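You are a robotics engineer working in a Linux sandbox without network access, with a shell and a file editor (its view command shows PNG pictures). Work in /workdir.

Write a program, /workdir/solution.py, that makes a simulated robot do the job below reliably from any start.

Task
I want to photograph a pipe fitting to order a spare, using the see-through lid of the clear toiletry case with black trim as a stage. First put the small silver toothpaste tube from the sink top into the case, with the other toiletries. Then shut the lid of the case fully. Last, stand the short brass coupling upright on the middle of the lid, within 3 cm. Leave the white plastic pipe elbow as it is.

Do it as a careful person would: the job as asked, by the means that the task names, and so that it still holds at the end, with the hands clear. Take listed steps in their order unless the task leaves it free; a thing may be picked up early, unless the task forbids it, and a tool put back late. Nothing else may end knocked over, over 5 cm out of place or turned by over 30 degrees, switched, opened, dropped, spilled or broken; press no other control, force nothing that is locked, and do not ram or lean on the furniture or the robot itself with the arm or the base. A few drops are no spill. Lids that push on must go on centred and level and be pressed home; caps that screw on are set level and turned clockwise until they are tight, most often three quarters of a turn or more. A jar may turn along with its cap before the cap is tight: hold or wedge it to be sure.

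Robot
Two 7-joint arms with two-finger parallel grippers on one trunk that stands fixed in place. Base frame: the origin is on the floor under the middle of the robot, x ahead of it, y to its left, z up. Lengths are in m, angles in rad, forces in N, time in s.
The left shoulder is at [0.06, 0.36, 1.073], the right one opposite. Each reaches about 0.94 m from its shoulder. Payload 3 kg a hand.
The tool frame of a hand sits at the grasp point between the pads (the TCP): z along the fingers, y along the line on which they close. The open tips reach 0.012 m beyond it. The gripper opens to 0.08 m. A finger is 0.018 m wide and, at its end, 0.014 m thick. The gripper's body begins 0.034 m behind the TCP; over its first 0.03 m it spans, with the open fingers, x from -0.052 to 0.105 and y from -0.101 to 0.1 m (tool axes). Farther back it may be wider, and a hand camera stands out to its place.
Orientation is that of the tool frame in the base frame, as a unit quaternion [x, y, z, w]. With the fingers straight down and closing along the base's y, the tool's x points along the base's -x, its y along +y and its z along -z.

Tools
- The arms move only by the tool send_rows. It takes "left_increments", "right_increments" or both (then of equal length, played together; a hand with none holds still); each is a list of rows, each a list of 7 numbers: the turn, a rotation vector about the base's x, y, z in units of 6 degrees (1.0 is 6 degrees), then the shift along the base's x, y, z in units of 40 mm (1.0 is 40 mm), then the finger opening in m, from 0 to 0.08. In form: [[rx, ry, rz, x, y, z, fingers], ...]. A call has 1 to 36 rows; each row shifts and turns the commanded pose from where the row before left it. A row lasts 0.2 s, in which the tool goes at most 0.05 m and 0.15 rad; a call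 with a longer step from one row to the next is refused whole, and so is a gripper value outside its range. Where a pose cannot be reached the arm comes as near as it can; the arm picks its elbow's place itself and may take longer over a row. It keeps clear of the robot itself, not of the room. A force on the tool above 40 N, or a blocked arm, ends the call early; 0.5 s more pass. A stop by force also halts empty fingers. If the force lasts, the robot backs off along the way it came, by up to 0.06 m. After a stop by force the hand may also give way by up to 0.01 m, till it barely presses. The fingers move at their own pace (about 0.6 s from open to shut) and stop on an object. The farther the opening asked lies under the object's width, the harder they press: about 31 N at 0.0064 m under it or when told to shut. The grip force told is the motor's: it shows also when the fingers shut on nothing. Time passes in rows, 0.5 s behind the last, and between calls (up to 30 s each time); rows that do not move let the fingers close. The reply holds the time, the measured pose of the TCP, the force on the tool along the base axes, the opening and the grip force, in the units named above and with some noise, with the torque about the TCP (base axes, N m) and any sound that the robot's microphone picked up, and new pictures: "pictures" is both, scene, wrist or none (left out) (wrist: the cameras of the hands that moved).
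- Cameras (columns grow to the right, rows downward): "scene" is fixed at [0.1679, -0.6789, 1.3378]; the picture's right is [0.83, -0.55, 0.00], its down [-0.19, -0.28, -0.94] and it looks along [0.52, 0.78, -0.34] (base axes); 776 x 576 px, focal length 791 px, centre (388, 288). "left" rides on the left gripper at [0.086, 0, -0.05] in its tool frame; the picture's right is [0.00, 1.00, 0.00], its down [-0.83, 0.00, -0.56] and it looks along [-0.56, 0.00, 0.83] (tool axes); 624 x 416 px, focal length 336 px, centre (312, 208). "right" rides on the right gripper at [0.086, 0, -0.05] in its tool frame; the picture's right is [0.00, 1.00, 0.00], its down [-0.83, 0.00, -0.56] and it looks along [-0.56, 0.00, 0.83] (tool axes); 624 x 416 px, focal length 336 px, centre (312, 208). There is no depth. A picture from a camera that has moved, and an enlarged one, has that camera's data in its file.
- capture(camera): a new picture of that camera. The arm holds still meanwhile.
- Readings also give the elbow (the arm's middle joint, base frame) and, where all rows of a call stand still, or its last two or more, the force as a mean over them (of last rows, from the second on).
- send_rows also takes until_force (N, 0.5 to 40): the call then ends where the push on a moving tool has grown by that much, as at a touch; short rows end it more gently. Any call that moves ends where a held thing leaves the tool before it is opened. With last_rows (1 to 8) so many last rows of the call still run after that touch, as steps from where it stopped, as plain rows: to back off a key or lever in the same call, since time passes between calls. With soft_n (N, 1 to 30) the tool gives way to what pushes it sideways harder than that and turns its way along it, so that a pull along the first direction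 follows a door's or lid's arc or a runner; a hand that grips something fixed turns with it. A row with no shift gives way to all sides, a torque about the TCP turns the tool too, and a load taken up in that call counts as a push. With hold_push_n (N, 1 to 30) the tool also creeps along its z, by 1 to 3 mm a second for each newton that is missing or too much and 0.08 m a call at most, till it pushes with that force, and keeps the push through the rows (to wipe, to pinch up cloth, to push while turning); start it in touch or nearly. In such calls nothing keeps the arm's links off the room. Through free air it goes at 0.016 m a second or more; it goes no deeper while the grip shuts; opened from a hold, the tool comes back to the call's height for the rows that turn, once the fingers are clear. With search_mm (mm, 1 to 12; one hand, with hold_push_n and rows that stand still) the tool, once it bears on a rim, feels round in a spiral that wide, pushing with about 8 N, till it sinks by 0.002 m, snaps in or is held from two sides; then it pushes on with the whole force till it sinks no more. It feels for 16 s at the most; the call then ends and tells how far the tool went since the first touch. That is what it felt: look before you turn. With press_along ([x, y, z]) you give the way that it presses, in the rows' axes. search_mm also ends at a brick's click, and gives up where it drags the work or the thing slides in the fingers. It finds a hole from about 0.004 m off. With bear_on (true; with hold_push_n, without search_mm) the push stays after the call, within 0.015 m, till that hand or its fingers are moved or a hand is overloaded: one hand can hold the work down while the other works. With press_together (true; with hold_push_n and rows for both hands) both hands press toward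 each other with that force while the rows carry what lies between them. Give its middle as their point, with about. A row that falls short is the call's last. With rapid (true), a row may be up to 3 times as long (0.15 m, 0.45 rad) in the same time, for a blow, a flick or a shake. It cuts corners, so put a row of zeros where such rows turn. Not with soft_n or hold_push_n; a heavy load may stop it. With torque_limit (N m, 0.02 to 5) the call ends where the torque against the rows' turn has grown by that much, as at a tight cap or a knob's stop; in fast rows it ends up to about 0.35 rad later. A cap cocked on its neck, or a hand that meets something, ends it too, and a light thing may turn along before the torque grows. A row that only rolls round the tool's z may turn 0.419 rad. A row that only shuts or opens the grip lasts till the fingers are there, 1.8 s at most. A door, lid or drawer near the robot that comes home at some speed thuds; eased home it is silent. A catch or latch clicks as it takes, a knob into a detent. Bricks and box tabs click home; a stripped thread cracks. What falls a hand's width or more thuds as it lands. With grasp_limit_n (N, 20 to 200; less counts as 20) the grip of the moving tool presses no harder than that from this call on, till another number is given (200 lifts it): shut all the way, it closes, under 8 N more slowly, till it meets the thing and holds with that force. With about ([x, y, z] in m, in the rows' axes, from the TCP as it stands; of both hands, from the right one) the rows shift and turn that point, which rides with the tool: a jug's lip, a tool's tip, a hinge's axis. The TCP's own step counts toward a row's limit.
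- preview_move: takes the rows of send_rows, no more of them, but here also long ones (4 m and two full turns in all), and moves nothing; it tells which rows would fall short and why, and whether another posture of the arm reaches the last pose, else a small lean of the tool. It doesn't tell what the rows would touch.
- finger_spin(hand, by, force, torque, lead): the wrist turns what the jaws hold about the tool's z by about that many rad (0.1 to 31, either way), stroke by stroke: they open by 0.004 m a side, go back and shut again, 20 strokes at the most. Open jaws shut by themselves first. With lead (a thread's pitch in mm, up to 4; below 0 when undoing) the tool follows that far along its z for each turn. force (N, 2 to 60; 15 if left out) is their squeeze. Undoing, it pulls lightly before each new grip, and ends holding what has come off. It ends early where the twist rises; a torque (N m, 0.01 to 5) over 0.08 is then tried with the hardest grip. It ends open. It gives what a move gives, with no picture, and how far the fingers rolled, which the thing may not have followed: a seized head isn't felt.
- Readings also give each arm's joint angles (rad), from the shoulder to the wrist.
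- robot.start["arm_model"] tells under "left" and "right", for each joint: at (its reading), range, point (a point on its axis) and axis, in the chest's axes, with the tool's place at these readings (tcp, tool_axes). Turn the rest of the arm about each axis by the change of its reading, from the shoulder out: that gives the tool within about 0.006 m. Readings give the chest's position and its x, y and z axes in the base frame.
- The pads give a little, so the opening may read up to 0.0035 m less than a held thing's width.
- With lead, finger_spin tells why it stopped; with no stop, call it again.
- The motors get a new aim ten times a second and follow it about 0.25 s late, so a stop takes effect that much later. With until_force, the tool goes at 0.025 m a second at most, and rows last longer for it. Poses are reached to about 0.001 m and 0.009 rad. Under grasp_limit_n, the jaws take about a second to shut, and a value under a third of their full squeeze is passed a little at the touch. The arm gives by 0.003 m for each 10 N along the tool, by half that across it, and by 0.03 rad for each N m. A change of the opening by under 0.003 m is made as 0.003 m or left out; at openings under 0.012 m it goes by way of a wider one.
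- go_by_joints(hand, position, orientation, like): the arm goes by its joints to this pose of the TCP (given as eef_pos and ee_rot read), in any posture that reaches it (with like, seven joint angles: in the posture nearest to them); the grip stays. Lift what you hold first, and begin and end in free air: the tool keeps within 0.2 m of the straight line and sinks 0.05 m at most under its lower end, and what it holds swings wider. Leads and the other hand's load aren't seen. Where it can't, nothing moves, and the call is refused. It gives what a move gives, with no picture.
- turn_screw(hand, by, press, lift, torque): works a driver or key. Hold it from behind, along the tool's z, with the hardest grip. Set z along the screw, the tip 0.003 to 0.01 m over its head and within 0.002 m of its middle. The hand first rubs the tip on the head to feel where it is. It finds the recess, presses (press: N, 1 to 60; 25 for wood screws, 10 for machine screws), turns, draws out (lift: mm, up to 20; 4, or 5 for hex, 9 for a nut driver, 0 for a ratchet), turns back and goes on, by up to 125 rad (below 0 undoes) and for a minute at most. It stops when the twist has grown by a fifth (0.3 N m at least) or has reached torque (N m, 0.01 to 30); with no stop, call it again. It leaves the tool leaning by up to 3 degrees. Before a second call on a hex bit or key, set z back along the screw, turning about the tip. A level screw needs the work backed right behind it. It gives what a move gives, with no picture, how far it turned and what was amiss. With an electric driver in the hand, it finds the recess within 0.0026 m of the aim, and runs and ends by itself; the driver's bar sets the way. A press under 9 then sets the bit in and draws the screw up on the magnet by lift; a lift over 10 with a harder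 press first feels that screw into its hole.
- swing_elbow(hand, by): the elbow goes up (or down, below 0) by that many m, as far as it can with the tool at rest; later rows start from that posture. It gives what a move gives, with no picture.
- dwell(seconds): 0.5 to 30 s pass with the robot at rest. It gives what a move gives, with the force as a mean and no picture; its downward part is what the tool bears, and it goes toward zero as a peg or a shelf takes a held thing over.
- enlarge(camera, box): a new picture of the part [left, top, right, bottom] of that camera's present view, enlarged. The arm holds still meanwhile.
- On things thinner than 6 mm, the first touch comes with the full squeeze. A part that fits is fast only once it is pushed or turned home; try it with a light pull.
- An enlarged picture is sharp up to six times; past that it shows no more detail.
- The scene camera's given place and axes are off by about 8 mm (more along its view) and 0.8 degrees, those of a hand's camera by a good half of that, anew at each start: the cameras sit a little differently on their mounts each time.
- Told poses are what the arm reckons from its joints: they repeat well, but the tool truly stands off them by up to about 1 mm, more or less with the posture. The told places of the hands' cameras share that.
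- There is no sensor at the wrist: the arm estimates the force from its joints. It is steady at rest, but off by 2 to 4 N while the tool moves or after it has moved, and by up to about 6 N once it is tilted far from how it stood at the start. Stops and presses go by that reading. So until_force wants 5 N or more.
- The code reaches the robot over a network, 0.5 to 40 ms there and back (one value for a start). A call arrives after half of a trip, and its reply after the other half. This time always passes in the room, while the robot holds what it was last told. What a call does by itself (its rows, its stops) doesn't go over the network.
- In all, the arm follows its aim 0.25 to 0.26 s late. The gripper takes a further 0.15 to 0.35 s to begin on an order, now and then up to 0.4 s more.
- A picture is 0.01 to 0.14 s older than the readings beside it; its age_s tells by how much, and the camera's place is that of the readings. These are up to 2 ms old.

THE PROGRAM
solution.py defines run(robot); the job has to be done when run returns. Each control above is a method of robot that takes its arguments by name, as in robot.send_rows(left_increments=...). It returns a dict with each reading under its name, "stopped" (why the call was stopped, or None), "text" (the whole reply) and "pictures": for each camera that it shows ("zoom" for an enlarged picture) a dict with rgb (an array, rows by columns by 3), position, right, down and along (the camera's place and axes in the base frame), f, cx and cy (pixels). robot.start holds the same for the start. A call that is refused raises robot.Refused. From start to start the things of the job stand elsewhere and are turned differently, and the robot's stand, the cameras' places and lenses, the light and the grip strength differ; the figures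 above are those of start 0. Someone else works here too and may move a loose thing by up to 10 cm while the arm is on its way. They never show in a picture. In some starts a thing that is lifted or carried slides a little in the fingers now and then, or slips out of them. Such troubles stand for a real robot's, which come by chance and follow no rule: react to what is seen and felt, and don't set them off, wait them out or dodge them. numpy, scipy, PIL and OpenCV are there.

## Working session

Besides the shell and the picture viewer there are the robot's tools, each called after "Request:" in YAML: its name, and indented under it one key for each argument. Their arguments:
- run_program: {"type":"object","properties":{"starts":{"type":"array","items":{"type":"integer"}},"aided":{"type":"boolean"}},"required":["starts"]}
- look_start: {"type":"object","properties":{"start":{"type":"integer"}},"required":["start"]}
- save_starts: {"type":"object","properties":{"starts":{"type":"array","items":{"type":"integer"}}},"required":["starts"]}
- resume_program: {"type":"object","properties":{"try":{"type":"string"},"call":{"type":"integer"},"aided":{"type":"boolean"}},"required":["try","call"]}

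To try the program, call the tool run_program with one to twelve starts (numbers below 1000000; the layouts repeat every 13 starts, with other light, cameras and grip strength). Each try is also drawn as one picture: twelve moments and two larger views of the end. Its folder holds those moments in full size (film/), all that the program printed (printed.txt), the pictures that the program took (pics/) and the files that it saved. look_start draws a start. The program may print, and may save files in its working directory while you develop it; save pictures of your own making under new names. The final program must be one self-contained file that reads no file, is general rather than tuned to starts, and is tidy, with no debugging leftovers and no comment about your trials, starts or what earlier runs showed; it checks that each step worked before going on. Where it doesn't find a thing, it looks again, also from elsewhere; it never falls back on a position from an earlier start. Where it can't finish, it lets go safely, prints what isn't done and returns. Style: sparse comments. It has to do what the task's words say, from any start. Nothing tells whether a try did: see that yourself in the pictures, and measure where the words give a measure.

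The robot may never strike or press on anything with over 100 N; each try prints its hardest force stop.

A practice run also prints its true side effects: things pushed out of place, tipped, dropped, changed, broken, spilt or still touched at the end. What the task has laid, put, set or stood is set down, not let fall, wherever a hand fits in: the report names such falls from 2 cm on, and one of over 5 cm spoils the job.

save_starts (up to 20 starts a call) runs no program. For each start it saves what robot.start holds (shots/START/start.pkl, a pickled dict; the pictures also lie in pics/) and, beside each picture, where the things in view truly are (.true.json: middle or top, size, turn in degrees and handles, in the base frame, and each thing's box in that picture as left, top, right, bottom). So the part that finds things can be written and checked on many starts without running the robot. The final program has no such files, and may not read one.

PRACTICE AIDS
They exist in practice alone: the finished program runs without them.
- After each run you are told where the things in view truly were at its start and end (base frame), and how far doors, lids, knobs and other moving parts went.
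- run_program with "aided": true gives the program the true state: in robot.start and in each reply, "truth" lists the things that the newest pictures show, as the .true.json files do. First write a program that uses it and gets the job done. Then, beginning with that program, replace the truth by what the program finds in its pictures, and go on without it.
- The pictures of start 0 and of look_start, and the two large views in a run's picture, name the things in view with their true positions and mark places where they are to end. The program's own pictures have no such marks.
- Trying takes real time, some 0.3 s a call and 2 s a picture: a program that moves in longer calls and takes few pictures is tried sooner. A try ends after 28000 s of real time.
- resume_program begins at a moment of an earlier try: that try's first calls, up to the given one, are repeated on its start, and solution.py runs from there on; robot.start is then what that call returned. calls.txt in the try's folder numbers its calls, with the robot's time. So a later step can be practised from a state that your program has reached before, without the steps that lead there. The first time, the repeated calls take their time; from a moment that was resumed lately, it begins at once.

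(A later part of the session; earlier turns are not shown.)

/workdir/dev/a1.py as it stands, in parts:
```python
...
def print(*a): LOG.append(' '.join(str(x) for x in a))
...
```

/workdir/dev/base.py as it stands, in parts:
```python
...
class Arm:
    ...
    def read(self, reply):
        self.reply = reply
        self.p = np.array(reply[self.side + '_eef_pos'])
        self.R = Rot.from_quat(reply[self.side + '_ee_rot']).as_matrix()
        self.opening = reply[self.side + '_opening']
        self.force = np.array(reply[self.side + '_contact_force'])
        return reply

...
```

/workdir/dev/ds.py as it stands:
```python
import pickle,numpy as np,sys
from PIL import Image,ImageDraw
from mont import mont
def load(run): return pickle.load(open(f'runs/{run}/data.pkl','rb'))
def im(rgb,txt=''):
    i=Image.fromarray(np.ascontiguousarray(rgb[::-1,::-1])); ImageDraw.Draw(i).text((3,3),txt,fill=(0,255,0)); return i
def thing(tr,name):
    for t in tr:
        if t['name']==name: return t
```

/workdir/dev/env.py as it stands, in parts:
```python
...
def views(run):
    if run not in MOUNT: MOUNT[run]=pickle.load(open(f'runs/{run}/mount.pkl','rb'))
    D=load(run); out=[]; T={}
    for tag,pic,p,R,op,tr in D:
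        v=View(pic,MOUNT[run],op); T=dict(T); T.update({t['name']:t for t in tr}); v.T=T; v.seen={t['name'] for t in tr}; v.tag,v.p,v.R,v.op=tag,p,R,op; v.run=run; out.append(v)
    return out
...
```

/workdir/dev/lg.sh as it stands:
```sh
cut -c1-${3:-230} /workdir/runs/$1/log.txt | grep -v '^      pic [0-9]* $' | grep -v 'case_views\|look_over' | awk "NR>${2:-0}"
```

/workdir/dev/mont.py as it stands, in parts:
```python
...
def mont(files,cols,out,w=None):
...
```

Request:
run_program:
  starts: [26,27,35,36,38,28]
  aided: true

```text
start 26: the program ran to its end; ended at 114 s after 95 calls; force stops 0; side effects: none; picture: runs/021_start26/film.png
truly, at the start (base frame, m): travel toothpaste middle [0.582, -0.067, 0.855], turned 33.0 degrees; clear toiletry case middle [0.765, -0.048, 0.907], turned -77.0 degrees; clear toiletry case lid middle [0.804, -0.016, 0.993], turned to 92.3 degrees (shut 0.0, open 95.0); brass coupling middle [0.446, -0.029, 0.861], turned -170.0 degrees; soap dispenser pump middle [0.806, 0.412, 1.002], slid to -0.0 (shut 0.0, open 0.014); bathroom window middle [0.956, -0.233, 1.246], slid to 0.0 (shut 0.0, open 0.46); sink hot tap middle [0.832, 0.265, 0.927], turned to 0.0 degrees (shut 0.0, open 80.0); sink cold tap middle [0.832, 0.147, 0.927], turned to 0.0 degrees (shut 0.0, open 80.0)
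truly, at the end (base frame, m): travel toothpaste middle [0.779, -0.029, 0.927], turned 93.0 degrees; clear toiletry case middle [0.768, -0.046, 0.907], turned -77.0 degrees; clear toiletry case lid middle [0.761, -0.024, 0.967], turned to -0.0 degrees (shut 0.0, open 95.0); brass coupling middle [0.765, -0.028, 0.996], turned -167.0 degrees; bathroom window middle [0.956, -0.233, 1.246], slid to 0.0 (shut 0.0, open 0.46); small hairbrush middle [0.74, -0.041, 0.9], turned -78.0 degrees; toothbrush case middle [0.771, -0.02, 0.889], turned -72.0 degrees; travel spray middle [0.741, -0.032, 0.876], turned -73.0 degrees; shower curtain middle [0.372, 0.602, 1.049], its own corners [[0.069, 0.602, 0.171], [0.705, 0.587, 0.171], [0.68, 0.627, 1.93], [0.1, 0.667, 1.93]], 3% lying open; sink cold tap middle [0.832, 0.147, 0.927], turned to 0.0 degrees (shut 0.0, open 80.0); shower liner middle [0.337, 0.724, 1.089], its own corners [[-0.009, 0.734, 0.252], [0.622, 0.77, 0.25], [0.65, 0.727, 1.93], [0.03, 0.683, 1.93]], 4% lying open; pop-up rod middle [0.858, 0.206, 0.926], slid to -0.0 (shut 0.0, open 0.03)
truly, parts that move: clear toiletry case lid turns from 0 (shut) to 95 (open) degrees: 92.3 at the start, 0 to 92.4 on the way, -0 at the end; soap dispenser pump slides from 0 (shut) to 14 (open) mm: -0 at the start, -0 to -0 on the way, -0 at the end; bathroom window slides from 0 (shut) to 460 (open) mm: 0 at the start, 0 to 0 on the way, 0 at the end; sink hot tap turns from 0 (shut) to 80 (open) degrees: 0 at the start, 0 to 0 on the way, 0 at the end; sink cold tap turns from 0 (shut) to 80 (open) degrees: 0 at the start, 0 to 0 on the way, 0 at the end; pop-up rod slides from 0 (shut) to 30 (open) mm: -0 at the start, -0 to -0 on the way, -0 at the end; pop-up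 stopper slides from 0 (shut) to 12 (open) mm: 0 at the start, 0 to 0 on the way, 0 at the end; flush lever turns from 0 (shut) to 28 (open) degrees: -0 at the start, -0 to -0 on the way, -0 at the end

start 27: the program ran to its end; ended at 133 s after 115 calls; force stops 0; side effects: none; picture: runs/021_start27/film.png
truly, at the start (base frame, m): travel toothpaste middle [0.528, -0.056, 0.855], turned 179.0 degrees; clear toiletry case middle [0.715, 0.002, 0.907], turned -77.0 degrees; clear toiletry case lid middle [0.754, 0.034, 0.993], turned to 92.3 degrees (shut 0.0, open 95.0); brass coupling middle [0.624, -0.009, 0.861], turned 157.0 degrees; soap dispenser pump middle [0.756, 0.462, 1.002], slid to -0.0 (shut 0.0, open 0.014); sink hot tap middle [0.782, 0.315, 0.927], turned to 0.0 degrees (shut 0.0, open 80.0); sink cold tap middle [0.782, 0.197, 0.927], turned to 0.0 degrees (shut 0.0, open 80.0); pop-up rod middle [0.808, 0.256, 0.926], slid to -0.0 (shut 0.0, open 0.03); soap dispenser middle [0.764, 0.457, 0.919], turned -125.0 degrees; oval sponge middle [0.773, 0.381, 0.877]; bathroom window middle [0.906, -0.183, 1.246], slid to 0.0 (shut 0.0, open 0.46); palm brush middle [0.762, 0.529, 0.902], turned -90.0 degrees; plastic pipe elbow middle [0.541, 0.515, 0.855], turned -90.0 degrees; small hairbrush middle [0.687, 0.007, 0.9], turned -78.0 degrees; toothbrush case middle [0.718, 0.027, 0.889], turned -72.0 degrees; travel spray middle [0.688, 0.016, 0.876], turned -73.0 degrees
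truly, at the end (base frame, m): travel toothpaste middle [0.73, 0.02, 0.925], turned -78.0 degrees; clear toiletry case middle [0.719, 0.002, 0.907], turned -77.0 degrees; clear toiletry case lid middle [0.713, 0.024, 0.967], turned to -0.0 degrees (shut 0.0, open 95.0); brass coupling middle [0.716, 0.022, 0.996], turned 130.0 degrees; bathroom window middle [0.906, -0.183, 1.246], slid to 0.0 (shut 0.0, open 0.46); small hairbrush middle [0.691, 0.008, 0.9], turned -78.0 degrees; toothbrush case middle [0.723, 0.028, 0.889], turned -73.0 degrees; travel spray middle [0.692, 0.017, 0.876], turned -73.0 degrees; sink cold tap middle [0.782, 0.197, 0.927], turned to 0.0 degrees (shut 0.0, open 80.0); shower curtain middle [0.322, 0.652, 1.049], its own corners [[0.019, 0.652, 0.171], [0.655, 0.637, 0.171], [0.63, 0.677, 1.93], [0.05, 0.717, 1.93]], 3% lying open; pop-up rod middle [0.808, 0.256, 0.926], slid to -0.0 (shut 0.0, open 0.03)
truly, parts that move: clear toiletry case lid turns from 0 (shut) to 95 (open) degrees: 92.3 at the start, -0 to 92.4 on the way, -0 at the end; soap dispenser pump slides from 0 (shut) to 14 (open) mm: -0 at the start, -0 to -0 on the way, -0 at the end; sink hot tap turns from 0 (shut) to 80 (open) degrees: 0 at the start, 0 to 0 on the way, 0 at the end; sink cold tap turns from 0 (shut) to 80 (open) degrees: 0 at the start, 0 to 0 on the way, 0 at the end; pop-up rod slides from 0 (shut) to 30 (open) mm: -0 at the start, -0 to -0 on the way, -0 at the end; bathroom window slides from 0 (shut) to 460 (open) mm: 0 at the start, 0 to 0 on the way, 0 at the end; pop-up stopper slides from 0 (shut) to 12 (open) mm: 0 at the start, 0 to 0 on the way, 0 at the end; right vanity door turns from 0 (shut) to 105 (open) degrees: 0 at the start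, 0 to 0 on the way, 0 at the end

start 35: the program ran to its end; ended at 114 s after 96 calls; force stops 0; side effects: none; picture: runs/021_start35/film.png
truly, at the start (base frame, m): travel toothpaste middle [0.471, -0.012, 0.855], turned 74.0 degrees; clear toiletry case middle [0.665, 0.002, 0.907], turned -77.0 degrees; clear toiletry case lid middle [0.704, 0.034, 0.993], turned to 92.3 degrees (shut 0.0, open 95.0); brass coupling middle [0.386, -0.048, 0.861], turned -82.0 degrees; soap dispenser pump middle [0.706, 0.462, 1.002], slid to -0.0 (shut 0.0, open 0.014); sink hot tap middle [0.732, 0.315, 0.927], turned to 0.0 degrees (shut 0.0, open 80.0); sink cold tap middle [0.732, 0.197, 0.927], turned to 0.0 degrees (shut 0.0, open 80.0); bathroom window middle [0.856, -0.183, 1.246], slid to 0.0 (shut 0.0, open 0.46); pop-up rod middle [0.758, 0.256, 0.926], slid to -0.0 (shut 0.0, open 0.03); soap dispenser middle [0.714, 0.457, 0.919], turned -125.0 degrees; oval sponge middle [0.723, 0.381, 0.877]; small hairbrush middle [0.637, 0.007, 0.9], turned -78.0 degrees; toothbrush case middle [0.668, 0.027, 0.889], turned -72.0 degrees; travel spray middle [0.638, 0.016, 0.876], turned -73.0 degrees; air freshener can button middle [0.353, -0.507, 0.968], slid to -0.0 (shut 0.0, open 0.004)
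truly, at the end (base frame, m): travel toothpaste middle [0.664, 0.005, 0.911], turned 100.0 degrees; clear toiletry case middle [0.67, 0.004, 0.907], turned -77.0 degrees; clear toiletry case lid middle [0.663, 0.025, 0.967], turned to -0.0 degrees (shut 0.0, open 95.0); brass coupling middle [0.666, 0.022, 0.996], turned -82.0 degrees; bathroom window middle [0.856, -0.183, 1.246], slid to 0.0 (shut 0.0, open 0.46); small hairbrush middle [0.642, 0.011, 0.894], turned -78.0 degrees; travel spray middle [0.648, 0.019, 0.877], turned -72.0 degrees; toothbrush case middle [0.687, 0.034, 0.889], turned -77.0 degrees; sink cold tap middle [0.732, 0.197, 0.927], turned to 0.0 degrees (shut 0.0, open 80.0); shower curtain middle [0.272, 0.652, 1.049], its own corners [[-0.031, 0.652, 0.171], [0.605, 0.637, 0.171], [0.58, 0.677, 1.93], [0.0, 0.717, 1.93]], 3% lying open; pop-up rod middle [0.758, 0.256, 0.926], slid to -0.0 (shut 0.0, open 0.03); soap dispenser pump middle [0.706, 0.462, 1.002], slid to -0.0 (shut 0.0, open 0.014)
truly, parts that move: clear toiletry case lid turns from 0 (shut) to 95 (open) degrees: 92.3 at the start, -0 to 92.4 on the way, -0 at the end; soap dispenser pump slides from 0 (shut) to 14 (open) mm: -0 at the start, -0 to -0 on the way, -0 at the end; sink hot tap turns from 0 (shut) to 80 (open) degrees: 0 at the start, 0 to 0 on the way, 0 at the end; sink cold tap turns from 0 (shut) to 80 (open) degrees: 0 at the start, 0 to 0 on the way, 0 at the end; bathroom window slides from 0 (shut) to 460 (open) mm: 0 at the start, 0 to 0 on the way, 0 at the end; pop-up rod slides from 0 (shut) to 30 (open) mm: -0 at the start, -0 to -0 on the way, -0 at the end; air freshener can button slides from 0 (shut) to 4 (open) mm: -0 at the start, -0 to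 -0 on the way, -0 at the end; flush lever turns from 0 (shut) to 28 (open) degrees: -0 at the start, -0 to -0 on the way, -0 at the end

start 36: the program ran to its end; ended at 114 s after 95 calls; force stops 0; side effects: none; picture: runs/021_start36/film.png
truly, at the start (base frame, m): travel toothpaste middle [0.6, -0.054, 0.855], turned 14.0 degrees; clear toiletry case middle [0.765, -0.048, 0.907], turned -77.0 degrees; clear toiletry case lid middle [0.804, -0.016, 0.993], turned to 92.3 degrees (shut 0.0, open 95.0); brass coupling middle [0.447, -0.101, 0.861], turned 3.0 degrees; bathroom window middle [0.956, -0.233, 1.246], slid to 0.0 (shut 0.0, open 0.46)
truly, at the end (base frame, m): travel toothpaste middle [0.772, -0.026, 0.925], turned 110.0 degrees; clear toiletry case middle [0.768, -0.047, 0.907], turned -77.0 degrees; clear toiletry case lid middle [0.761, -0.026, 0.967], turned to -0.0 degrees (shut 0.0, open 95.0); brass coupling middle [0.766, -0.028, 0.996], turned 3.0 degrees; bathroom window middle [0.956, -0.233, 1.246], slid to 0.0 (shut 0.0, open 0.46); small hairbrush middle [0.74, -0.041, 0.9], turned -78.0 degrees; toothbrush case middle [0.774, -0.021, 0.889], turned -72.0 degrees; travel spray middle [0.742, -0.033, 0.876], turned -73.0 degrees; shower curtain middle [0.372, 0.602, 1.049], its own corners [[0.069, 0.602, 0.171], [0.705, 0.587, 0.171], [0.68, 0.627, 1.93], [0.1, 0.667, 1.93]], 3% lying open; sink cold tap middle [0.832, 0.147, 0.927], turned to 0.0 degrees (shut 0.0, open 80.0); shower liner middle [0.337, 0.724, 1.089], its own corners [[-0.009, 0.734, 0.252], [0.622, 0.77, 0.25], [0.65, 0.727, 1.93], [0.03, 0.683, 1.93]], 4% lying open; pop-up rod middle [0.858, 0.206, 0.926], slid to -0.0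 (shut 0.0, open 0.03)
truly, parts that move: clear toiletry case lid turns from 0 (shut) to 95 (open) degrees: 92.3 at the start, -0 to 92.4 on the way, -0 at the end; bathroom window slides from 0 (shut) to 460 (open) mm: 0 at the start, 0 to 0 on the way, 0 at the end; sink cold tap turns from 0 (shut) to 80 (open) degrees: 0 at the start, 0 to 0 on the way, 0 at the end; pop-up rod slides from 0 (shut) to 30 (open) mm: -0 at the start, -0 to -0 on the way, -0 at the end; sink hot tap turns from 0 (shut) to 80 (open) degrees: 0 at the start, 0 to 0 on the way, 0 at the end; flush lever turns from 0 (shut) to 28 (open) degrees: -0 at the start, -0 to -0 on the way, -0 at the end; pop-up stopper slides from 0 (shut) to 12 (open) mm: 0 at the start, 0 to 0 on the way, 0 at the end; right vanity door turns from 0 (shut) to 105 (open) degrees: 0 at the start, 0 to 0 on the way, 0 at the end

start 38: the program ran to its end; ended at 216 s after 220 calls; force stops 0; side effects: none; picture: runs/021_start38/film.png
truly, at the start (base frame, m): travel toothpaste middle [0.601, 0.004, 0.855], turned 144.0 degrees; clear toiletry case middle [0.715, 0.002, 0.907], turned -77.0 degrees; clear toiletry case lid middle [0.754, 0.034, 0.993], turned to 92.3 degrees (shut 0.0, open 95.0); brass coupling middle [0.506, 0.031, 0.861], turned -165.0 degrees; bathroom window middle [0.906, -0.183, 1.246], slid to 0.0 (shut 0.0, open 0.46); sink cold tap middle [0.782, 0.196, 0.927], turned to 0.0 degrees (shut 0.0, open 80.0); soap dispenser pump middle [0.756, 0.462, 1.002], slid to -0.0 (shut 0.0, open 0.014); sink hot tap middle [0.782, 0.315, 0.927], turned to 0.0 degrees (shut 0.0, open 80.0); small hairbrush middle [0.687, 0.007, 0.9], turned -78.0 degrees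; pop-up rod middle [0.808, 0.256, 0.926], slid to -0.0 (shut 0.0, open 0.03); travel spray middle [0.688, 0.016, 0.876], turned -73.0 degrees; toothbrush case middle [0.718, 0.027, 0.889], turned -72.0 degrees
truly, at the end (base frame, m): travel toothpaste middle [0.715, 0.011, 0.925], turned -97.0 degrees; clear toiletry case middle [0.719, 0.002, 0.907], turned -77.0 degrees; clear toiletry case lid middle [0.712, 0.024, 0.967], turned to -0.0 degrees (shut 0.0, open 95.0); brass coupling middle [0.714, 0.021, 0.996], turned -167.0 degrees; bathroom window middle [0.906, -0.183, 1.246], slid to 0.0 (shut 0.0, open 0.46); small hairbrush middle [0.691, 0.008, 0.9], turned -78.0 degrees; toothbrush case middle [0.722, 0.028, 0.889], turned -73.0 degrees; travel spray middle [0.692, 0.017, 0.876], turned -73.0 degrees; sink cold tap middle [0.782, 0.196, 0.927], turned to 0.0 degrees (shut 0.0, open 80.0); shower curtain middle [0.322, 0.651, 1.049], its own corners [[0.019, 0.652, 0.171], [0.655, 0.637, 0.171], [0.63, 0.677, 1.93], [0.05, 0.717, 1.93]], 3% lying open; pop-up rod middle [0.808, 0.256, 0.926], slid to -0.0 (shut 0.0, open 0.03)
truly, parts that move: clear toiletry case lid turns from 0 (shut) to 95 (open) degrees: 92.3 at the start, -0 to 92.4 on the way, -0 at the end; bathroom window slides from 0 (shut) to 460 (open) mm: 0 at the start, 0 to 0 on the way, 0 at the end; sink cold tap turns from 0 (shut) to 80 (open) degrees: 0 at the start, 0 to 0 on the way, 0 at the end; soap dispenser pump slides from 0 (shut) to 14 (open) mm: -0 at the start, -0 to -0 on the way, -0 at the end; sink hot tap turns from 0 (shut) to 80 (open) degrees: 0 at the start, 0 to 0 on the way, 0 at the end; pop-up rod slides from 0 (shut) to 30 (open) mm: -0 at the start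, -0 to -0 on the way, -0 at the end; pop-up stopper slides from 0 (shut) to 12 (open) mm: 0 at the start, 0 to 0 on the way, 0 at the end; right vanity door turns from 0 (shut) to 105 (open) degrees: 0 at the start, 0 to 0 on the way, 0 at the end

start 28: the program ran to its end; ended at 117 s after 95 calls; force stops 0; side effects: none; picture: runs/021_start28/film.png
truly, at the start (base frame, m): travel toothpaste middle [0.549, -0.033, 0.855], turned 159.0 degrees; clear toiletry case middle [0.665, 0.002, 0.907], turned -77.0 degrees; clear toiletry case lid middle [0.704, 0.034, 0.993], turned to 92.3 degrees (shut 0.0, open 95.0); brass coupling middle [0.351, 0.017, 0.861], turned -38.0 degrees; soap dispenser pump middle [0.706, 0.462, 1.002], slid to -0.0 (shut 0.0, open 0.014); sink hot tap middle [0.732, 0.315, 0.927], turned to 0.0 degrees (shut 0.0, open 80.0); sink cold tap middle [0.732, 0.196, 0.927], turned to 0.0 degrees (shut 0.0, open 80.0); pop-up rod middle [0.758, 0.256, 0.926], slid to -0.0 (shut 0.0, open 0.03); bathroom window middle [0.856, -0.183, 1.246], slid to 0.0 (shut 0.0, open 0.46); soap dispenser middle [0.714, 0.457, 0.919], turned -125.0 degrees; oval sponge middle [0.723, 0.381, 0.877]; small hairbrush middle [0.637, 0.007, 0.9], turned -78.0 degrees; palm brush middle [0.712, 0.529, 0.902], turned -90.0 degrees; travel spray middle [0.638, 0.016, 0.876], turned -73.0 degrees; toothbrush case middle [0.668, 0.027, 0.889], turned -72.0 degrees; plastic pipe elbow middle [0.492, 0.514, 0.855], turned -90.0 degrees
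truly, at the end (base frame, m): travel toothpaste middle [0.677, 0.02, 0.925], turned -84.0 degrees; clear toiletry case middle [0.669, 0.003, 0.907], turned -77.0 degrees; clear toiletry case lid middle [0.662, 0.025, 0.967], turned to -0.0 degrees (shut 0.0, open 95.0); brass coupling middle [0.666, 0.021, 0.996], turned -37.0 degrees; bathroom window middle [0.856, -0.183, 1.246], slid to 0.0 (shut 0.0, open 0.46); small hairbrush middle [0.64, 0.009, 0.9], turned -78.0 degrees; toothbrush case middle [0.672, 0.028, 0.889], turned -73.0 degrees; travel spray middle [0.641, 0.017, 0.876], turned -73.0 degrees; sink cold tap middle [0.732, 0.196, 0.927], turned to 0.0 degrees (shut 0.0, open 80.0); shower curtain middle [0.272, 0.651, 1.049], its own corners [[-0.031, 0.652, 0.171], [0.605, 0.637, 0.171], [0.58, 0.677, 1.93], [0.0, 0.717, 1.93]], 3% lying open; pop-up rod middle [0.758, 0.256, 0.926], slid to -0.0 (shut 0.0, open 0.03); soap dispenser pump middle [0.706, 0.462, 1.002], slid to -0.0 (shut 0.0, open 0.014)
truly, parts that move: clear toiletry case lid turns from 0 (shut) to 95 (open) degrees: 92.3 at the start, -0 to 92.4 on the way, -0 at the end; soap dispenser pump slides from 0 (shut) to 14 (open) mm: -0 at the start, -0 to -0 on the way, -0 at the end; sink hot tap turns from 0 (shut) to 80 (open) degrees: 0 at the start, 0 to 0 on the way, 0 at the end; sink cold tap turns from 0 (shut) to 80 (open) degrees: 0 at the start, 0 to 0 on the way, 0 at the end; pop-up rod slides from 0 (shut) to 30 (open) mm: -0 at the start, -0 to -0 on the way, -0 at the end; bathroom window slides from 0 (shut) to 460 (open) mm: 0 at the start, 0 to 0 on the way, 0 at the end; pop-up stopper slides from 0 (shut) to 12 (open) mm: 0 at the start, 0 to 0 on the way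, 0 at the end; flush lever turns from 0 (shut) to 28 (open) degrees: -0 at the start, -0 to -0 on the way, -0 at the end
```

```bash
cd /workdir && sh dev/lg.sh 021_start38 0 190 | cut -c1-190
```

```text
toothpaste [0.601, 0.004, 0.855] 144.0 0 | case [0.715, 0.002, 0.907] -77.0 0 | lid 92.3 [0.744, 0.029, 0.957] | coupling [0.506, 0.031, 0.861] -165.0 0
  1.9 survey                   [0.3996 0.3808 1.3203] t0 y0 F[ 0. -1.  2.] op 0.0799  
      find_case -> : case [0.7433 0.0282 0.9578] 12.9 92.4 m0.54 ERR [-0.7 -0.8  0.8] 0.1
      find -> True: Coupling [0.5054 0.0298 0.8618] [ 0. 90.] m0.75 ERR [-0.6 -1.2  0.8]
      find -> True: Tube [0.6001 0.0037 0.8558] [145.   0.] m0.49 ERR [-0.9 -0.3  0.8]
      survey -> : 
 33.3 close_on<pick            [0.5513 0.0391 0.9648] t7 y-35 F[-1.  2. -1.] op 0.0461  
      still_there -> True: Tube [0.6005 0.0035 0.8558] [144.   0.] m0.54 ERR [-0.5 -0.5  0.8]
 36.3 close_on<pick            [0.5514 0.0376 0.9061] t7 y-35 F[ 0.  1. -1.] op 0.0461  
      still_there -> True: Tube [0.6005 0.0032 0.8558] [144.   0.] m0.53 ERR [-0.5 -0.8  0.8]
 38.8 close_on<pick            [0.5514 0.0381 0.8657] t7 y-35 F[ 0. -0. -0.] op 0.0461  
 40.1 close_on<pick            [0.5514 0.0381 0.866 ] t7 y-35 F[0. 0. 0.] op 0.0218 toothpaste [0.601, 0.004, 0.855] 145.0 1 
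      close_on -> held: held [ 60.2   0.  -10.1] m0.00
 43.5 bring<pack_tube          [0.5345 0.0256 0.9668] t7 y-35 F[ 1.  1. -1.] op 0.0218 INHAND [-0.  0. -1.] exp 145 7 toothpaste [0.584, -0.008, 0.956] 145.0 1 
      has_slid -> False: 
 49.0 bring<pack_tube          [ 0.6457 -0.0473  1.0454] t46 y108 F[-2. -1.  1.] op 0.0218 INHAND [-1. -0. -0.] exp -79 46 toothpaste [0.643, 0.006, 1.018] -79.0 51 
      pic 13 toothpaste [0.643, 0.007, 1.018] -79.0 51
      has_slid -> False: 
      case_unmoved -> True: 
 50.3 bring<pack_tube          [ 0.686  -0.0374  1.0457] t46 y109 F[-2.  1.  0.] op 0.0218 INHAND [-1. -1. -0.] exp -79 46 toothpaste [0.683, 0.016, 1.018] -79.0 51 
 53.6 pack_tube                [ 0.7152 -0.0324  0.9849] t46 y108 F[-2. -1. -0.] op 0.0218 INHAND [-1. -0. -1.] exp -79 46 toothpaste [0.713, 0.021, 0.957] -79.0 51 
 54.8 let_go<pack_tube         [ 0.7151 -0.0322  0.985 ] t46 y108 F[-2. -0. -0.] op 0.0286 INHAND [  1.  26. -23.] exp -79 46 toothpaste [0.71, 0.011, 0.925] -97.0 0 | lid 92.4 [0.744, 0.029
 56.1 let_go<pack_tube         [ 0.6812 -0.0399  1.0293] t46 y108 F[-1.  1. -0.] op 0.0286  
      find_case -> : case [0.7433 0.0278 0.9569] 12.9 92.6 m0.53 ERR [-0.7 -1.2 -0.1] 0.2
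      tube_is_in -> False: 
      unreachable [0.481 0.263 1.115]
      unreachable [0.481 0.263 1.115]
      unreachable [0.481 0.263 1.115]
      unreachable [0.481 0.263 1.115]
      unreachable [0.481 0.263 1.115]
      unreachable [0.481 0.263 1.115]
      unreachable [0.481 0.263 1.115]
      unreachable [0.481 0.263 1.115]
      unreachable [0.481 0.263 1.115]
      unreachable [0.481 0.263 1.115]
      unreachable [0.481 0.263 1.115]
      unreachable [0.441 0.333 1.139]
      unreachable [0.441 0.333 1.139]
      unreachable [0.441 0.333 1.139]
      unreachable [0.441 0.333 1.139]
      unreachable [0.441 0.333 1.139]
      unreachable [0.441 0.333 1.139]
      unreachable [0.441 0.333 1.139]
      unreachable [0.441 0.333 1.139]
      unreachable [0.441 0.333 1.139]
      unreachable [0.441 0.333 1.139]
      unreachable [0.441 0.333 1.139]
      find -> False: 
 96.0 swing_lid<shut_lid       [0.7305 0.0199 1.0986] t22 y103 F[-2.  0. -1.] op 0.0353  
      case_unmoved -> True: 
 98.7 swing_lid<shut_lid       [0.7393 0.022  1.044 ] t22 y103 F[-1.  1. -0.] op 0.0353  
100.4 swing_lid<shut_lid       [0.7391 0.0219 1.0448] t22 y103 F[-1.  1.  0.] op 0.0175 lid 91.4 [0.744, 0.029, 0.957] 
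105.7 swing_lid<shut_lid       [0.671  0.0068 1.0077] t49 y103 F[ 0. -0.  5.] op 0.0157 toothpaste [0.707, 0.01, 0.925] -97.0 0 | case [0.712, 0.001, 0.907] -78.0 0 | lid 38.6 [0.741, 0.028,
106.8 swing_lid<shut_lid       [0.6708 0.0068 1.0054] t48 y103 F[-3.  1.  1.] op 0.0297 lid 38.5 [0.741, 0.028, 0.957] 
107.9 swing_lid<shut_lid       [0.6482 0.001  1.0209] t48 y103 F[-1.  1. -0.] op 0.0297  
109.5 press_lid<shut_lid       [0.6606 0.004  1.0325] t20 y103 F[-1.  1. -0.] op 0.0  
      case_unmoved -> True: case [0.7433 0.0278 0.9569] 12.9 38.0 m0.00 ERR [ 2.3 -0.2 -0.1] -0.5
112.8 press_lid<shut_lid       [0.654  0.0025 0.9724] t20 y103 F[-2. -1. -0.] op 0.0 toothpaste [0.713, 0.011, 0.925] -97.0 0 | case [0.718, 0.002, 0.907] -77.0 0 | lid 2.5 [0.747, 0.029, 0.
113.7 press_lid<shut_lid       [0.6533 0.0024 0.9708] t20 y103 F[-3. -1.  2.] op 0.0 toothpaste [0.713, 0.011, 0.925] -97.0 1 | case [0.718, 0.002, 0.908] -77.0 1 | lid 2.2 [0.746, 0.029, 0.
114.6 press_lid<shut_lid       [0.6542 0.0027 0.9706] t20 y103 F[-4. -1.  7.] op 0.0 toothpaste [0.713, 0.011, 0.925] -97.0 0 | case [0.718, 0.002, 0.907] -77.0 0 | lid 1.9 [0.747, 0.029, 0.
115.7 press_lid<shut_lid       [0.6546 0.0028 0.9676] t20 y103 F[-5. -2. 10.] op 0.0 toothpaste [0.714, 0.011, 0.925] -97.0 0 | case [0.719, 0.002, 0.907] -77.0 0 | lid -0.0 [0.747, 0.03, 0.
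116.9 press_lid<shut_lid       [ 0.6404 -0.0018  1.0035] t19 y103 F[-1. -0. -1.] op 0.0 toothpaste [0.715, 0.011, 0.925] -97.0 0 | lid -0.0 [0.748, 0.029, 0.957] 
      find_case -> : case [0.7464 0.028  0.9557] 12.6 0.5 m0.40 ERR [-1.6 -1.  -1.3] 0.5
124.4 close_on<pick            [ 0.5035 -0.0045  0.9602] t20 y88 F[-1.  0. -1.] op 0.0461  
      still_there -> True: Coupling [0.5054 0.0299 0.8618] [ 0. 90.] m0.75 ERR [-0.6 -1.1  0.8]
127.6 close_on<pick            [0.505  0.0166 0.9046] t20 y87 F[-1.  2.  0.] op 0.0461  
      still_there -> True: Coupling [0.5053 0.0299 0.8618] [ 0. 90.] m0.74 ERR [-0.7 -1.1  0.8]
130.0 close_on<pick            [0.5046 0.0299 0.8652] t20 y87 F[ 0.  1. -1.] op 0.0461  
131.6 close_on<pick            [0.5046 0.03   0.8657] t20 y87 F[-0.  1. -1.] op 0.022 coupling [0.505, 0.031, 0.861] -165.0 0 
      close_on -> held: held [-1.4  0.  -3.7] m0.00
133.9 bring<stand_coupling     [ 0.5481 -0.0164  0.8757] t20 y87 F[-1.  1. -1.] op 0.0212 INHAND [  2.  -1. -12.] exp 177 0 coupling [0.549, -0.01, 0.861] -163.0 0 
      has_slid -> True: held [  6.8   0.  -23.7] m0.00
134.7 lower<set_down           [ 0.5482 -0.0165  0.877 ] t20 y87 F[-2.  2. -1.] op 0.0212 INHAND [-6.  1.  7.] exp 177 1 coupling [0.548, -0.01, 0.862] -163.0 0 
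136.6 set_down<bring           [0.5047 0.0305 0.8971] t20 y87 F[-0.  0. -2.] op 0.0212 INHAND [-7.  0.  8.] exp 177 1 coupling [0.505, 0.036, 0.882] -163.0 0 
139.0 lower<set_down           [0.5046 0.0308 0.8758] t20 y88 F[-0.  1. -1.] op 0.0212 INHAND [-6. -0.  8.] exp 167 0 coupling [0.505, 0.037, 0.861] -163.0 0 stopped in row 9 (right hand): t
140.0 lower<set_down           [0.5046 0.0306 0.8758] t20 y87 F[-0.  1. -1.] op 0.0212 INHAND [-6.  0.  8.] exp 177 1  stopped in row 2 (right hand): the force on the tool changed by as much
141.0 lower<set_down           [0.5047 0.0306 0.8758] t20 y87 F[-0.  1. -1.] op 0.0212 INHAND [-6.  0.  8.] exp 177 1  stopped in row 2 (right hand): the force on the tool changed by as much
142.3 let_go<set_down          [0.5047 0.0306 0.8758] t20 y87 F[-1.  1. -1.] op 0.0463 INHAND [-6.  0.  8.] exp 177 1  
143.8 let_go<set_down          [0.503 0.006 0.941] t20 y88 F[ 1.  0. -1.] op 0.0463  
      find_case -> : case [0.7462 0.0284 0.9564] 12.6 0.5 m0.40 ERR [-1.8 -0.6 -0.6] 0.5
      coupling_on_lid -> : 
      find -> True: Coupling [0.5046 0.0355 0.8618] [ 0. 90.] m0.77 ERR [-0.4 -1.5  0.8]
161.1 close_on<pick            [0.4711 0.0275 0.9609] t20 y13 F[-1. -0. -2.] op 0.0461  
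      still_there -> True: Coupling [0.5044 0.0357 0.8618] [ 0. 90.] m0.76 ERR [-0.6 -1.3  0.8]
164.3 close_on<pick            [0.4907 0.0328 0.9037] t20 y13 F[-0.  0. -0.] op 0.0461  
      still_there -> True: Coupling [0.5042 0.036  0.8618] [ 0. 90.] m0.75 ERR [-0.8 -1.   0.8]
166.5 close_on<pick            [0.5044 0.0362 0.8661] t20 y13 F[-1.  0. -1.] op 0.0461  
168.3 close_on<pick            [0.5046 0.0361 0.8659] t20 y13 F[-2.  1. -1.] op 0.022 coupling [0.506, 0.036, 0.861] -167.0 1 
      close_on -> held: held [-1.8  0.  -3.7] m0.00
171.6 bring<stand_coupling     [ 0.6124 -0.0011  0.8765] t20 y13 F[-2.  0.  0.] op 0.0218 INHAND [ -3.  -0. -11.] exp 174 0 coupling [0.613, -0.001, 0.861] -169.0 0 
      has_slid -> True: held [ -5.8   0.  -13.3] m0.00
172.7 lower<set_down           [ 0.6126 -0.0016  0.8764] t20 y13 F[-2. -0. -0.] op 0.0214 INHAND [ 1. -0. -1.] exp 103 0 coupling [0.613, -0.002, 0.861] -169.0 0 stopped in row 2 (right hand
173.8 let_go<set_down          [ 0.6126 -0.0016  0.8764] t20 y13 F[-2. -0. -0.] op 0.0464 INHAND [ 1. -0. -1.] exp 103 0  
175.3 let_go<set_down          [ 0.5888 -0.0067  0.9423] t20 y13 F[-2.  1. -1.] op 0.0464  
      find_case -> : case [0.7464 0.0283 0.9567] 12.5 0.2 m0.40 ERR [-1.6 -0.7 -0.3] 0.2
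      coupling_on_lid -> : 
      find -> True: Coupling [ 0.6125 -0.0029  0.8618] [ 0. 90.] m0.72 ERR [-0.5 -0.9  0.8]
192.3 close_on<pick            [ 0.5786 -0.0098  0.9608] t20 y12 F[-1.  2. -0.] op 0.0461  
      still_there -> True: Coupling [ 0.6123 -0.0027  0.8618] [ 0. 90.] m0.71 ERR [-0.7 -0.7  0.8]
195.5 close_on<pick            [ 0.5997 -0.0062  0.9029] t20 y13 F[-1.  0.  0.] op 0.0461  
      still_there -> True: Coupling [ 0.6124 -0.0028  0.8618] [ 0. 90.] m0.72 ERR [-0.6 -0.8  0.8]
197.7 close_on<pick            [ 0.6121 -0.0024  0.866 ] t20 y13 F[-2.  1. -0.] op 0.0461  
199.3 close_on<pick            [ 0.6119 -0.0026  0.866 ] t20 y13 F[-1.  1. -0.] op 0.022 coupling [0.614, -0.003, 0.861] -167.0 0 
      close_on -> held: held [-1.   0.  -4.1] m0.00
200.4 bring<stand_coupling     [ 0.6131 -0.0019  0.8769] t20 y13 F[-1.  0.  1.] op 0.0214 INHAND [ -4.  -0. -11.] exp 126 0 coupling [0.614, -0.002, 0.861] -167.0 0 
      has_slid -> True: held [ -5.1   0.  -14.3] m0.00
202.4 bring<stand_coupling     [0.6295 0.0024 1.0259] t20 y13 F[-1.  0. -2.] op 0.0212 INHAND [ 0. -0. -1.] exp 103 0 coupling [0.63, 0.002, 1.01] -167.0 0 
      has_slid -> True: 
      case_unmoved -> True: 
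204.4 bring<stand_coupling     [0.7132 0.0217 1.0218] t20 y12 F[-0.  1. -1.] op 0.0212 INHAND [-1.  0. -4.] exp 111 0 coupling [0.714, 0.022, 1.003] -168.0 2 
206.0 lower<stand_coupling     [0.7136 0.0211 1.0148] t20 y12 F[-1.  1.  0.] op 0.0212 INHAND [-1. -0. -4.] exp 111 0 lid -0.0 [0.748, 0.03, 0.957] | coupling [0.714, 0.021, 0.996] -168.0 2 
207.0 lower<stand_coupling     [0.7136 0.0211 1.0148] t20 y12 F[-1.  0.  0.] op 0.0212 INHAND [-1. -0. -4.] exp 111 0  stopped in row 3 (right hand): the force on the tool changed by as much
208.1 lower<stand_coupling     [0.7137 0.0211 1.0148] t20 y13 F[-0.  0.  0.] op 0.0212 INHAND [-1. -0. -3.] exp 143 0 coupling [0.714, 0.021, 0.996] -167.0 2 stopped in row 3 (right hand): t
209.2 let_go<stand_coupling    [0.7137 0.0211 1.0147] t20 y13 F[-1.  1. -1.] op 0.0463 INHAND [-1. -0. -3.] exp 139 0 coupling [0.714, 0.021, 0.996] -167.0 1 
210.7 let_go<stand_coupling    [0.69   0.0166 1.0805] t20 y13 F[-0. -0. -1.] op 0.0463  
      find_case -> : case [0.7465 0.0283 0.9566] 12.5 0.3 m0.39 ERR [-1.5 -1.7 -0.4] 0.3
      coupling_on_lid -> : Coupling [0.7138 0.0201 0.9966] [ 0. 90.] m0.73 ERR [-0.2 -0.9  0.6]
216.1 stand_clear              [ 0.6407 -0.0494  1.1945] t6 y70 F[-1.  0. -1.] op 0.0799  
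```

```bash
cd /workdir && for r in $(ls runs | awk '$0>"016" && $0!~/^020/'); do echo "== $r"; grep -A1 'bring<' runs/$r/log.txt | grep -o '^ *[0-9.]* bring<[a-z_]*\|op [0-9.]* INHAND \[[^]]*\]' | paste - - | awk '{$2=substr($2,7,4); printf "%s; ", $0} END{print ""}' | sed 's/INHAND //g; s/  */ /g' | cut -c1-700; done
```

```text
== 016_start11
63.2 pack op 0.0252 [-11. 1. -8.]; 97.3 pack op 0.0261 [ 0. -1. -1.]; 103.6 pack op 0.0261 [ 1. 0. -1.]; 105.0 pack op 0.0261 [ 1. 0. -1.]; op [ 1. -0. -2.] 159.4 bring<stand_coupling; op [ 1. 0. -0.] 193.7 bring<stand_coupling; op [-0. -0. -1.] 195.4 bring<stand_coupling; op [-4. 1. 4.] 197.4 bring<stand_coupling; op [-3. 0. 3.] op 0.0219 [-3. -0. 4.]; 
== 016_start3
43.1 pack op 0.022 [ 0. -0. 2.]; 49.4 pack op 0.022 [-0. 0. 1.]; 50.7 pack op 0.022 [-1. 0. 2.]; op [-0. 1. 2.] 104.5 bring<stand_coupling; op [-12. 0. -5.] 133.8 bring<stand_coupling; op [-1. 0. 1.] 135.8 bring<stand_coupling; op [-1. -1. 2.] 137.8 bring<stand_coupling; op [-2. -0. 3.] op 0.0217 [-2. -0. 3.]; 
== 016_start8

== 017_start4
43.1 pack op 0.0214 [-0. -1. -1.]; 46.8 pack op 0.0214 [-0. 0. -1.]; 47.9 pack op 0.0355 [ 41. 204. -177.]; 49.0 pack op 0.0 [ 110. 215. -267.]; 49.7 pack op 0.0 [ 110. 215. -267.]; 50.6 pack; 
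== 017_start5
67.7 pack op 0.0218 [-0. -1. -2.]; 73.4 pack op 0.0218 [ 2. 0. -2.]; 74.8 pack op 0.0218 [ 1. -0. -1.]; op [ 1. 0. -2.] 130.2 bring<stand_coupling; op [ 0. 1. -1.] 132.3 bring<stand_coupling; op [-4. 1. 4.] 134.4 bring<stand_coupling; op [-3. 0. 3.] op 0.023 [-4. 1. 4.]; 
== 017_start6
41.7 pack op 0.0216 [ 0. 0. -0.]; 45.9 pack op 0.0214 [ 1. 0. -0.]; 47.2 pack op 0.0214 [ 0. -0. -1.]; op [ 1. 0. -0.] 98.3 bring<stand_coupling; op [-0. -0. -2.] 134.3 bring<stand_coupling; op [ 1. -0. -2.] 170.2 bring<stand_coupling; op [ 1. 1. -3.] 171.8 bring<stand_coupling; op [-8. -0. 7.] 172.9 bring<stand_coupling; op [-29. 0. -52.] 174.3 bring<stand_coupling; op [-29. 0. -53.] 175.0 bring<stand_coupling; op [-29. 0. -53.] 175.9 bring<stand_coupling; 201.2 stan op 0.023 [ 1. 1. -1.]; 203.3 stan op 0.023 [-3. 1. 3.]; 205.3 stan op 0.023 [-5. 0. 6.]; op [-6. 0. 6.]; 
== 017_start7
61.6 pack op 0.0258 [ 2. 1. -2.]; 68.3 pack op 0.0257 [ 1. -0. -1.]; 69.6 pack op 0.0257 [ 2. 0. -2.]; op [ 1. 0. -1.] 122.9 bring<stand_coupling; op [ 1. -0. -0.] 124.9 bring<stand_coupling; op [-1. 0. 2.] 127.0 bring<stand_coupling; op [ 2. -0. -1.] 128.1 bring<stand_coupling; op [ -4. -2. -10.] 129.2 bring<stand_coupling; op [ -4. -1. -10.] 129.9 bring<stand_coupling; op [ -4. -1. -10.] op 0.0218 [ -4. 0. -10.]; 
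== 017_start8
46.3 pack op 0.0266 [ 3. -2. -1.]; 53.3 pack op 0.0265 [ 2. -1. -1.]; 54.6 pack op 0.0265 [ 2. -2. -1.]; op [ 3. -2. -2.] 126.7 bring<stand_coupling; op [ 1. 0. -0.] 128.7 bring<stand_coupling; op [-2. 0. 3.] 130.8 bring<stand_coupling; op [-1. -0. 1.] op 0.0228 [-0. -0. 1.]; 
== 018_start0
59.6 pack op 0.0253 [-1. 0. 0.]; 64.4 pack op 0.0253 [-1. 0. -0.]; 65.8 pack op 0.0253 [-2. 1. -0.]; op [-1. 0. -0.] 119.6 bring<stand_coupling; op [-1. -0. 0.] 122.0 bring<stand_coupling; op [-1. -0. 0.] 123.1 bring<stand_coupling; op [-1. 0. 0.] 124.2 bring<stand_coupling; op [-473. -57. -461.] 125.6 bring<stand_coupling; op [-464. 110. -905.] 126.3 bring<stand_coupling; op [-464. 110. -905.] 127.2 bring<stand_coupling; 
== 018_start2
43.5 pack op 0.0218 [-0. 0. -1.]; 49.8 pack op 0.0216 [ 0. 0. -0.]; 51.2 pack op 0.0216 [-0. 1. -1.]; op [-0. 0. -1.] 100.8 bring<stand_coupling; op [ 0. 0. -2.] 103.0 bring<stand_coupling; op [ 0. 0. -2.] 104.1 bring<stand_coupling; op [ 474. 202. -704.] 105.2 bring<stand_coupling; op [ 414. 325. -756.] 106.0 bring<stand_coupling; op [ 412. 326. -757.] 106.9 bring<stand_coupling; 
== 018_start3
40.9 pack op 0.0214 [ 0. -0. -1.]; 41.9 pack op 0.0 [ -3. -10. -88.]; 42.8 pack 69.9 bring<pack_tube; op [ 1. -0. 3.] 75.8 bring<pack_tube; op [-1. 1. -0.] 77.2 bring<pack_tube; op [-1. 1. 0.] op 0.0211 [-1. 0. -0.]; 130.1 stan op 0.0223 [-1. -1. 3.]; 131.1 stan op 0.0223 [-1. -1. 2.]; 132.2 stan op 0.0223 [-2. 0. 2.]; 133.3 stan op 0.0353 [ -9. 148. -155.]; 134.5 stan op 0.0 [ -14. 144. -161.]; 135.2 stan op 0.0 [ -14. 144. -161.]; 136.1 stan; 
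== 018_start4
59.0 pack op 0.0218 [-1. -0. -0.]; 62.7 pack op 0.0218 [-0. 0. 0.]; 63.8 pack op 0.0346 [ -69. 64. -147.]; 64.9 pack op 0.0 [ -69. 65. -147.]; 65.6 pack op 0.0 [ -69. 65. -147.]; 66.5 pack 91.7 bring<pack_tube; op [ 1. 1. -1.] 95.5 bring<pack_tube; op [ 0. 0. -1.] 96.8 bring<pack_tube; op [ 1. 0. -1.] op 0.0214 [-0. 0. 0.]; 165.5 stan op 0.0227 [ 0. 0. -2.]; 167.5 stan op 0.0227 [-0. 1. -2.]; 169.4 stan op 0.0227 [-0. -0. -2.]; op [-0. -0. -1.]; 
== 019_start2
43.4 pack op 0.0218 [-1. 1. -1.]; 49.5 pack op 0.0216 [ 0. 0. -0.]; 50.9 pack op 0.0216 [-0. 0. -0.]; op [ 0. -0. -0.] 104.8 bring<stand_coupling; op [-0. -0. -1.] 107.3 bring<stand_coupling; op [ 0. 0. -2.] 108.3 bring<stand_coupling; op [22. -8. -3.] 109.6 bring<stand_coupling; op [ 33. -14. 5.] 110.3 bring<stand_coupling; op [ 33. -14. 5.] 111.3 bring<stand_coupling; 140.4 stan op 0.0223 [ 1. -0. 0.]; 146.2 stan op 0.0223 [1. 0. 0.]; 148.2 stan op 0.0223 [1. 0. 0.]; op [1. 1. 0.]; 
== 019_start3
41.7 pack op 0.0115 [ -3. 2. -12.]; 42.6 pack 69.8 bring<pack_tube; op [ 1. -1. 0.] 75.9 bring<pack_tube; op [ 0. 0. -2.] 77.2 bring<pack_tube; op [ 0. 1. -3.] op 0.0211 [ 0. 1. -2.]; 170.3 stan op 0.0223 [-1. 0. 1.]; 171.3 stan op 0.0223 [-0. 0. 2.]; 172.5 stan op 0.0223 [-1. 0. 2.]; 173.6 stan op 0.0353 [ -18. 266. -122.]; 174.7 stan op 0.0 [ -8. 158. -158.]; 175.4 stan op 0.0 [ -8. 158. -158.]; 176.3 stan 312.4 bring<stand_coupling; op [1. 0. 3.] 317.9 bring<stand_coupling; op [-1. 0. 3.] 319.9 bring<stand_coupling; op [-1. 0. 2.] op 0.0217 [-0. 0. 3.]; 
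== 019_start4
40.9 pack op 0.0221 [ 0. 0. -0.]; 42.0 pack op 0.0221 [-0. -0. -0.]; 43.1 pack op 0.0221 [-1. -0. 0.]; 44.2 pack op 0.0349 [ 22. 149. -251.]; 45.4 pack op 0.0 [ 22. 149. -251.]; 46.0 pack op 0.0 [ 22. 149. -251.]; 47.0 pack; 
== 021_start26
41.2 pack op 0.0251 [ 0. 0. -1.]; 45.9 pack op 0.0251 [ -2. 0. -10.]; 47.2 pack op 0.0251 [ -1. 0. -10.]; op [ -2. -1. -10.] 100.5 bring<stand_coupling; op [-0. 0. -0.] 102.5 bring<stand_coupling; op [ 0. -0. -1.] 104.5 bring<stand_coupling; op [ 0. -0. -1.] op 0.0219 [ 1. -0. -0.]; 
== 021_start27
41.9 pack op 0.0215 [-1. 0. -1.]; 47.4 pack op 0.0215 [-1. 2. -1.]; 48.8 pack op 0.0215 [-1. 2. -1.]; op [-1. 1. -1.] 118.0 bring<stand_coupling; op [-1. 0. -1.] 120.7 bring<stand_coupling; op [-1. -0. -1.] 122.8 bring<stand_coupling; op [-1. 0. -1.] op 0.0226 [-1. -0. -1.]; 
== 021_start28
42.5 pack op 0.0219 [ 0. 0. -1.]; 48.6 pack op 0.0219 [-1. -0. -1.]; 50.0 pack op 0.0219 [-0. 0. -0.]; op [-1. 1. -1.] 103.4 bring<stand_coupling; op [ 0. -0. -1.] 105.4 bring<stand_coupling; op [-0. -1. -1.] 107.4 bring<stand_coupling; op [ 0. -0. -1.] op 0.023 [-0. -0. -1.]; 
== 021_start35
39.5 pack op 0.0259 [ 2. 0. -1.]; 43.3 pack op 0.0259 [ 2. -0. -0.]; 44.7 pack op 0.0259 [ 2. -0. -0.]; op [ 2. -0. 0.] 99.9 bring<stand_coupling; op [-1. 1. 1.] 102.0 bring<stand_coupling; op [0. 1. 1.] 104.0 bring<stand_coupling; op [0. 1. 1.] op 0.0227 [0. 1. 1.]; 
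== 021_start36
40.5 pack op 0.0252 [ 3. 1. -2.]; 45.7 pack op 0.0252 [ 3. 0. -2.]; 47.0 pack op 0.0252 [ 3. 1. -2.]; op [ 3. 0. -2.] 100.7 bring<stand_coupling; op [ 2. 1. -2.] 102.7 bring<stand_coupling; op [ 1. 1. -2.] 104.7 bring<stand_coupling; op [ 2. 0. -2.] op 0.0227 [ 2. 0. -2.]; 
== 021_start38
43.5 pack op 0.0218 [-0. 0. -1.]; 49.0 pack op 0.0218 [-1. -0. -0.]; 50.3 pack op 0.0218 [-1. -1. -0.]; op [-1. -0. -1.] 133.9 bring<stand_coupling; op [ 2. -1. -12.] 171.6 bring<stand_coupling; op [ -3. -0. -11.] 200.4 bring<stand_coupling; op [ -4. -0. -11.] 202.4 bring<stand_coupling; op [ 0. -0. -1.] 204.4 bring<stand_coupling; op [-1. 0. -4.] op 0.0212 [-1. -0. -4.]; 
```

```bash
cd /workdir && cat > dev/t23.py <<'EOF'
exec(open('dev/env.py').read())
V=views('021_start38')
print([(i,v.tag) for i,v in enumerate(V)][:20])
c=[v for v in V if v.tag.startswith('case_views')]
mont([im(v.rgb,v.tag) for v in c[:4]],2,'/tmp/m.png')
EOF
python3 dev/t23.py
```

```text
[(0, 'look_over<search_for_case'), (1, 'look_over<search_for_case'), (2, 'case_views<find_case'), (3, 'case_views<find_case'), (4, 'look_over<survey'), (5, 'look_over<survey'), (6, 'look_over<find'), (7, 'look_over<find'), (8, 'look_over<find'), (9, 'look_over<find'), (10, 'still_there<close_on'), (11, 'still_there<close_on'), (12, 'bring<pack_tube'), (13, 'bring<pack_tube'), (14, 'case_views<find_case'), (15, 'case_views<find_case'), (16, 'look_over<find'), (17, 'look_over<find'), (18, 'look_over<find'), (19, 'look_over<find')]
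```

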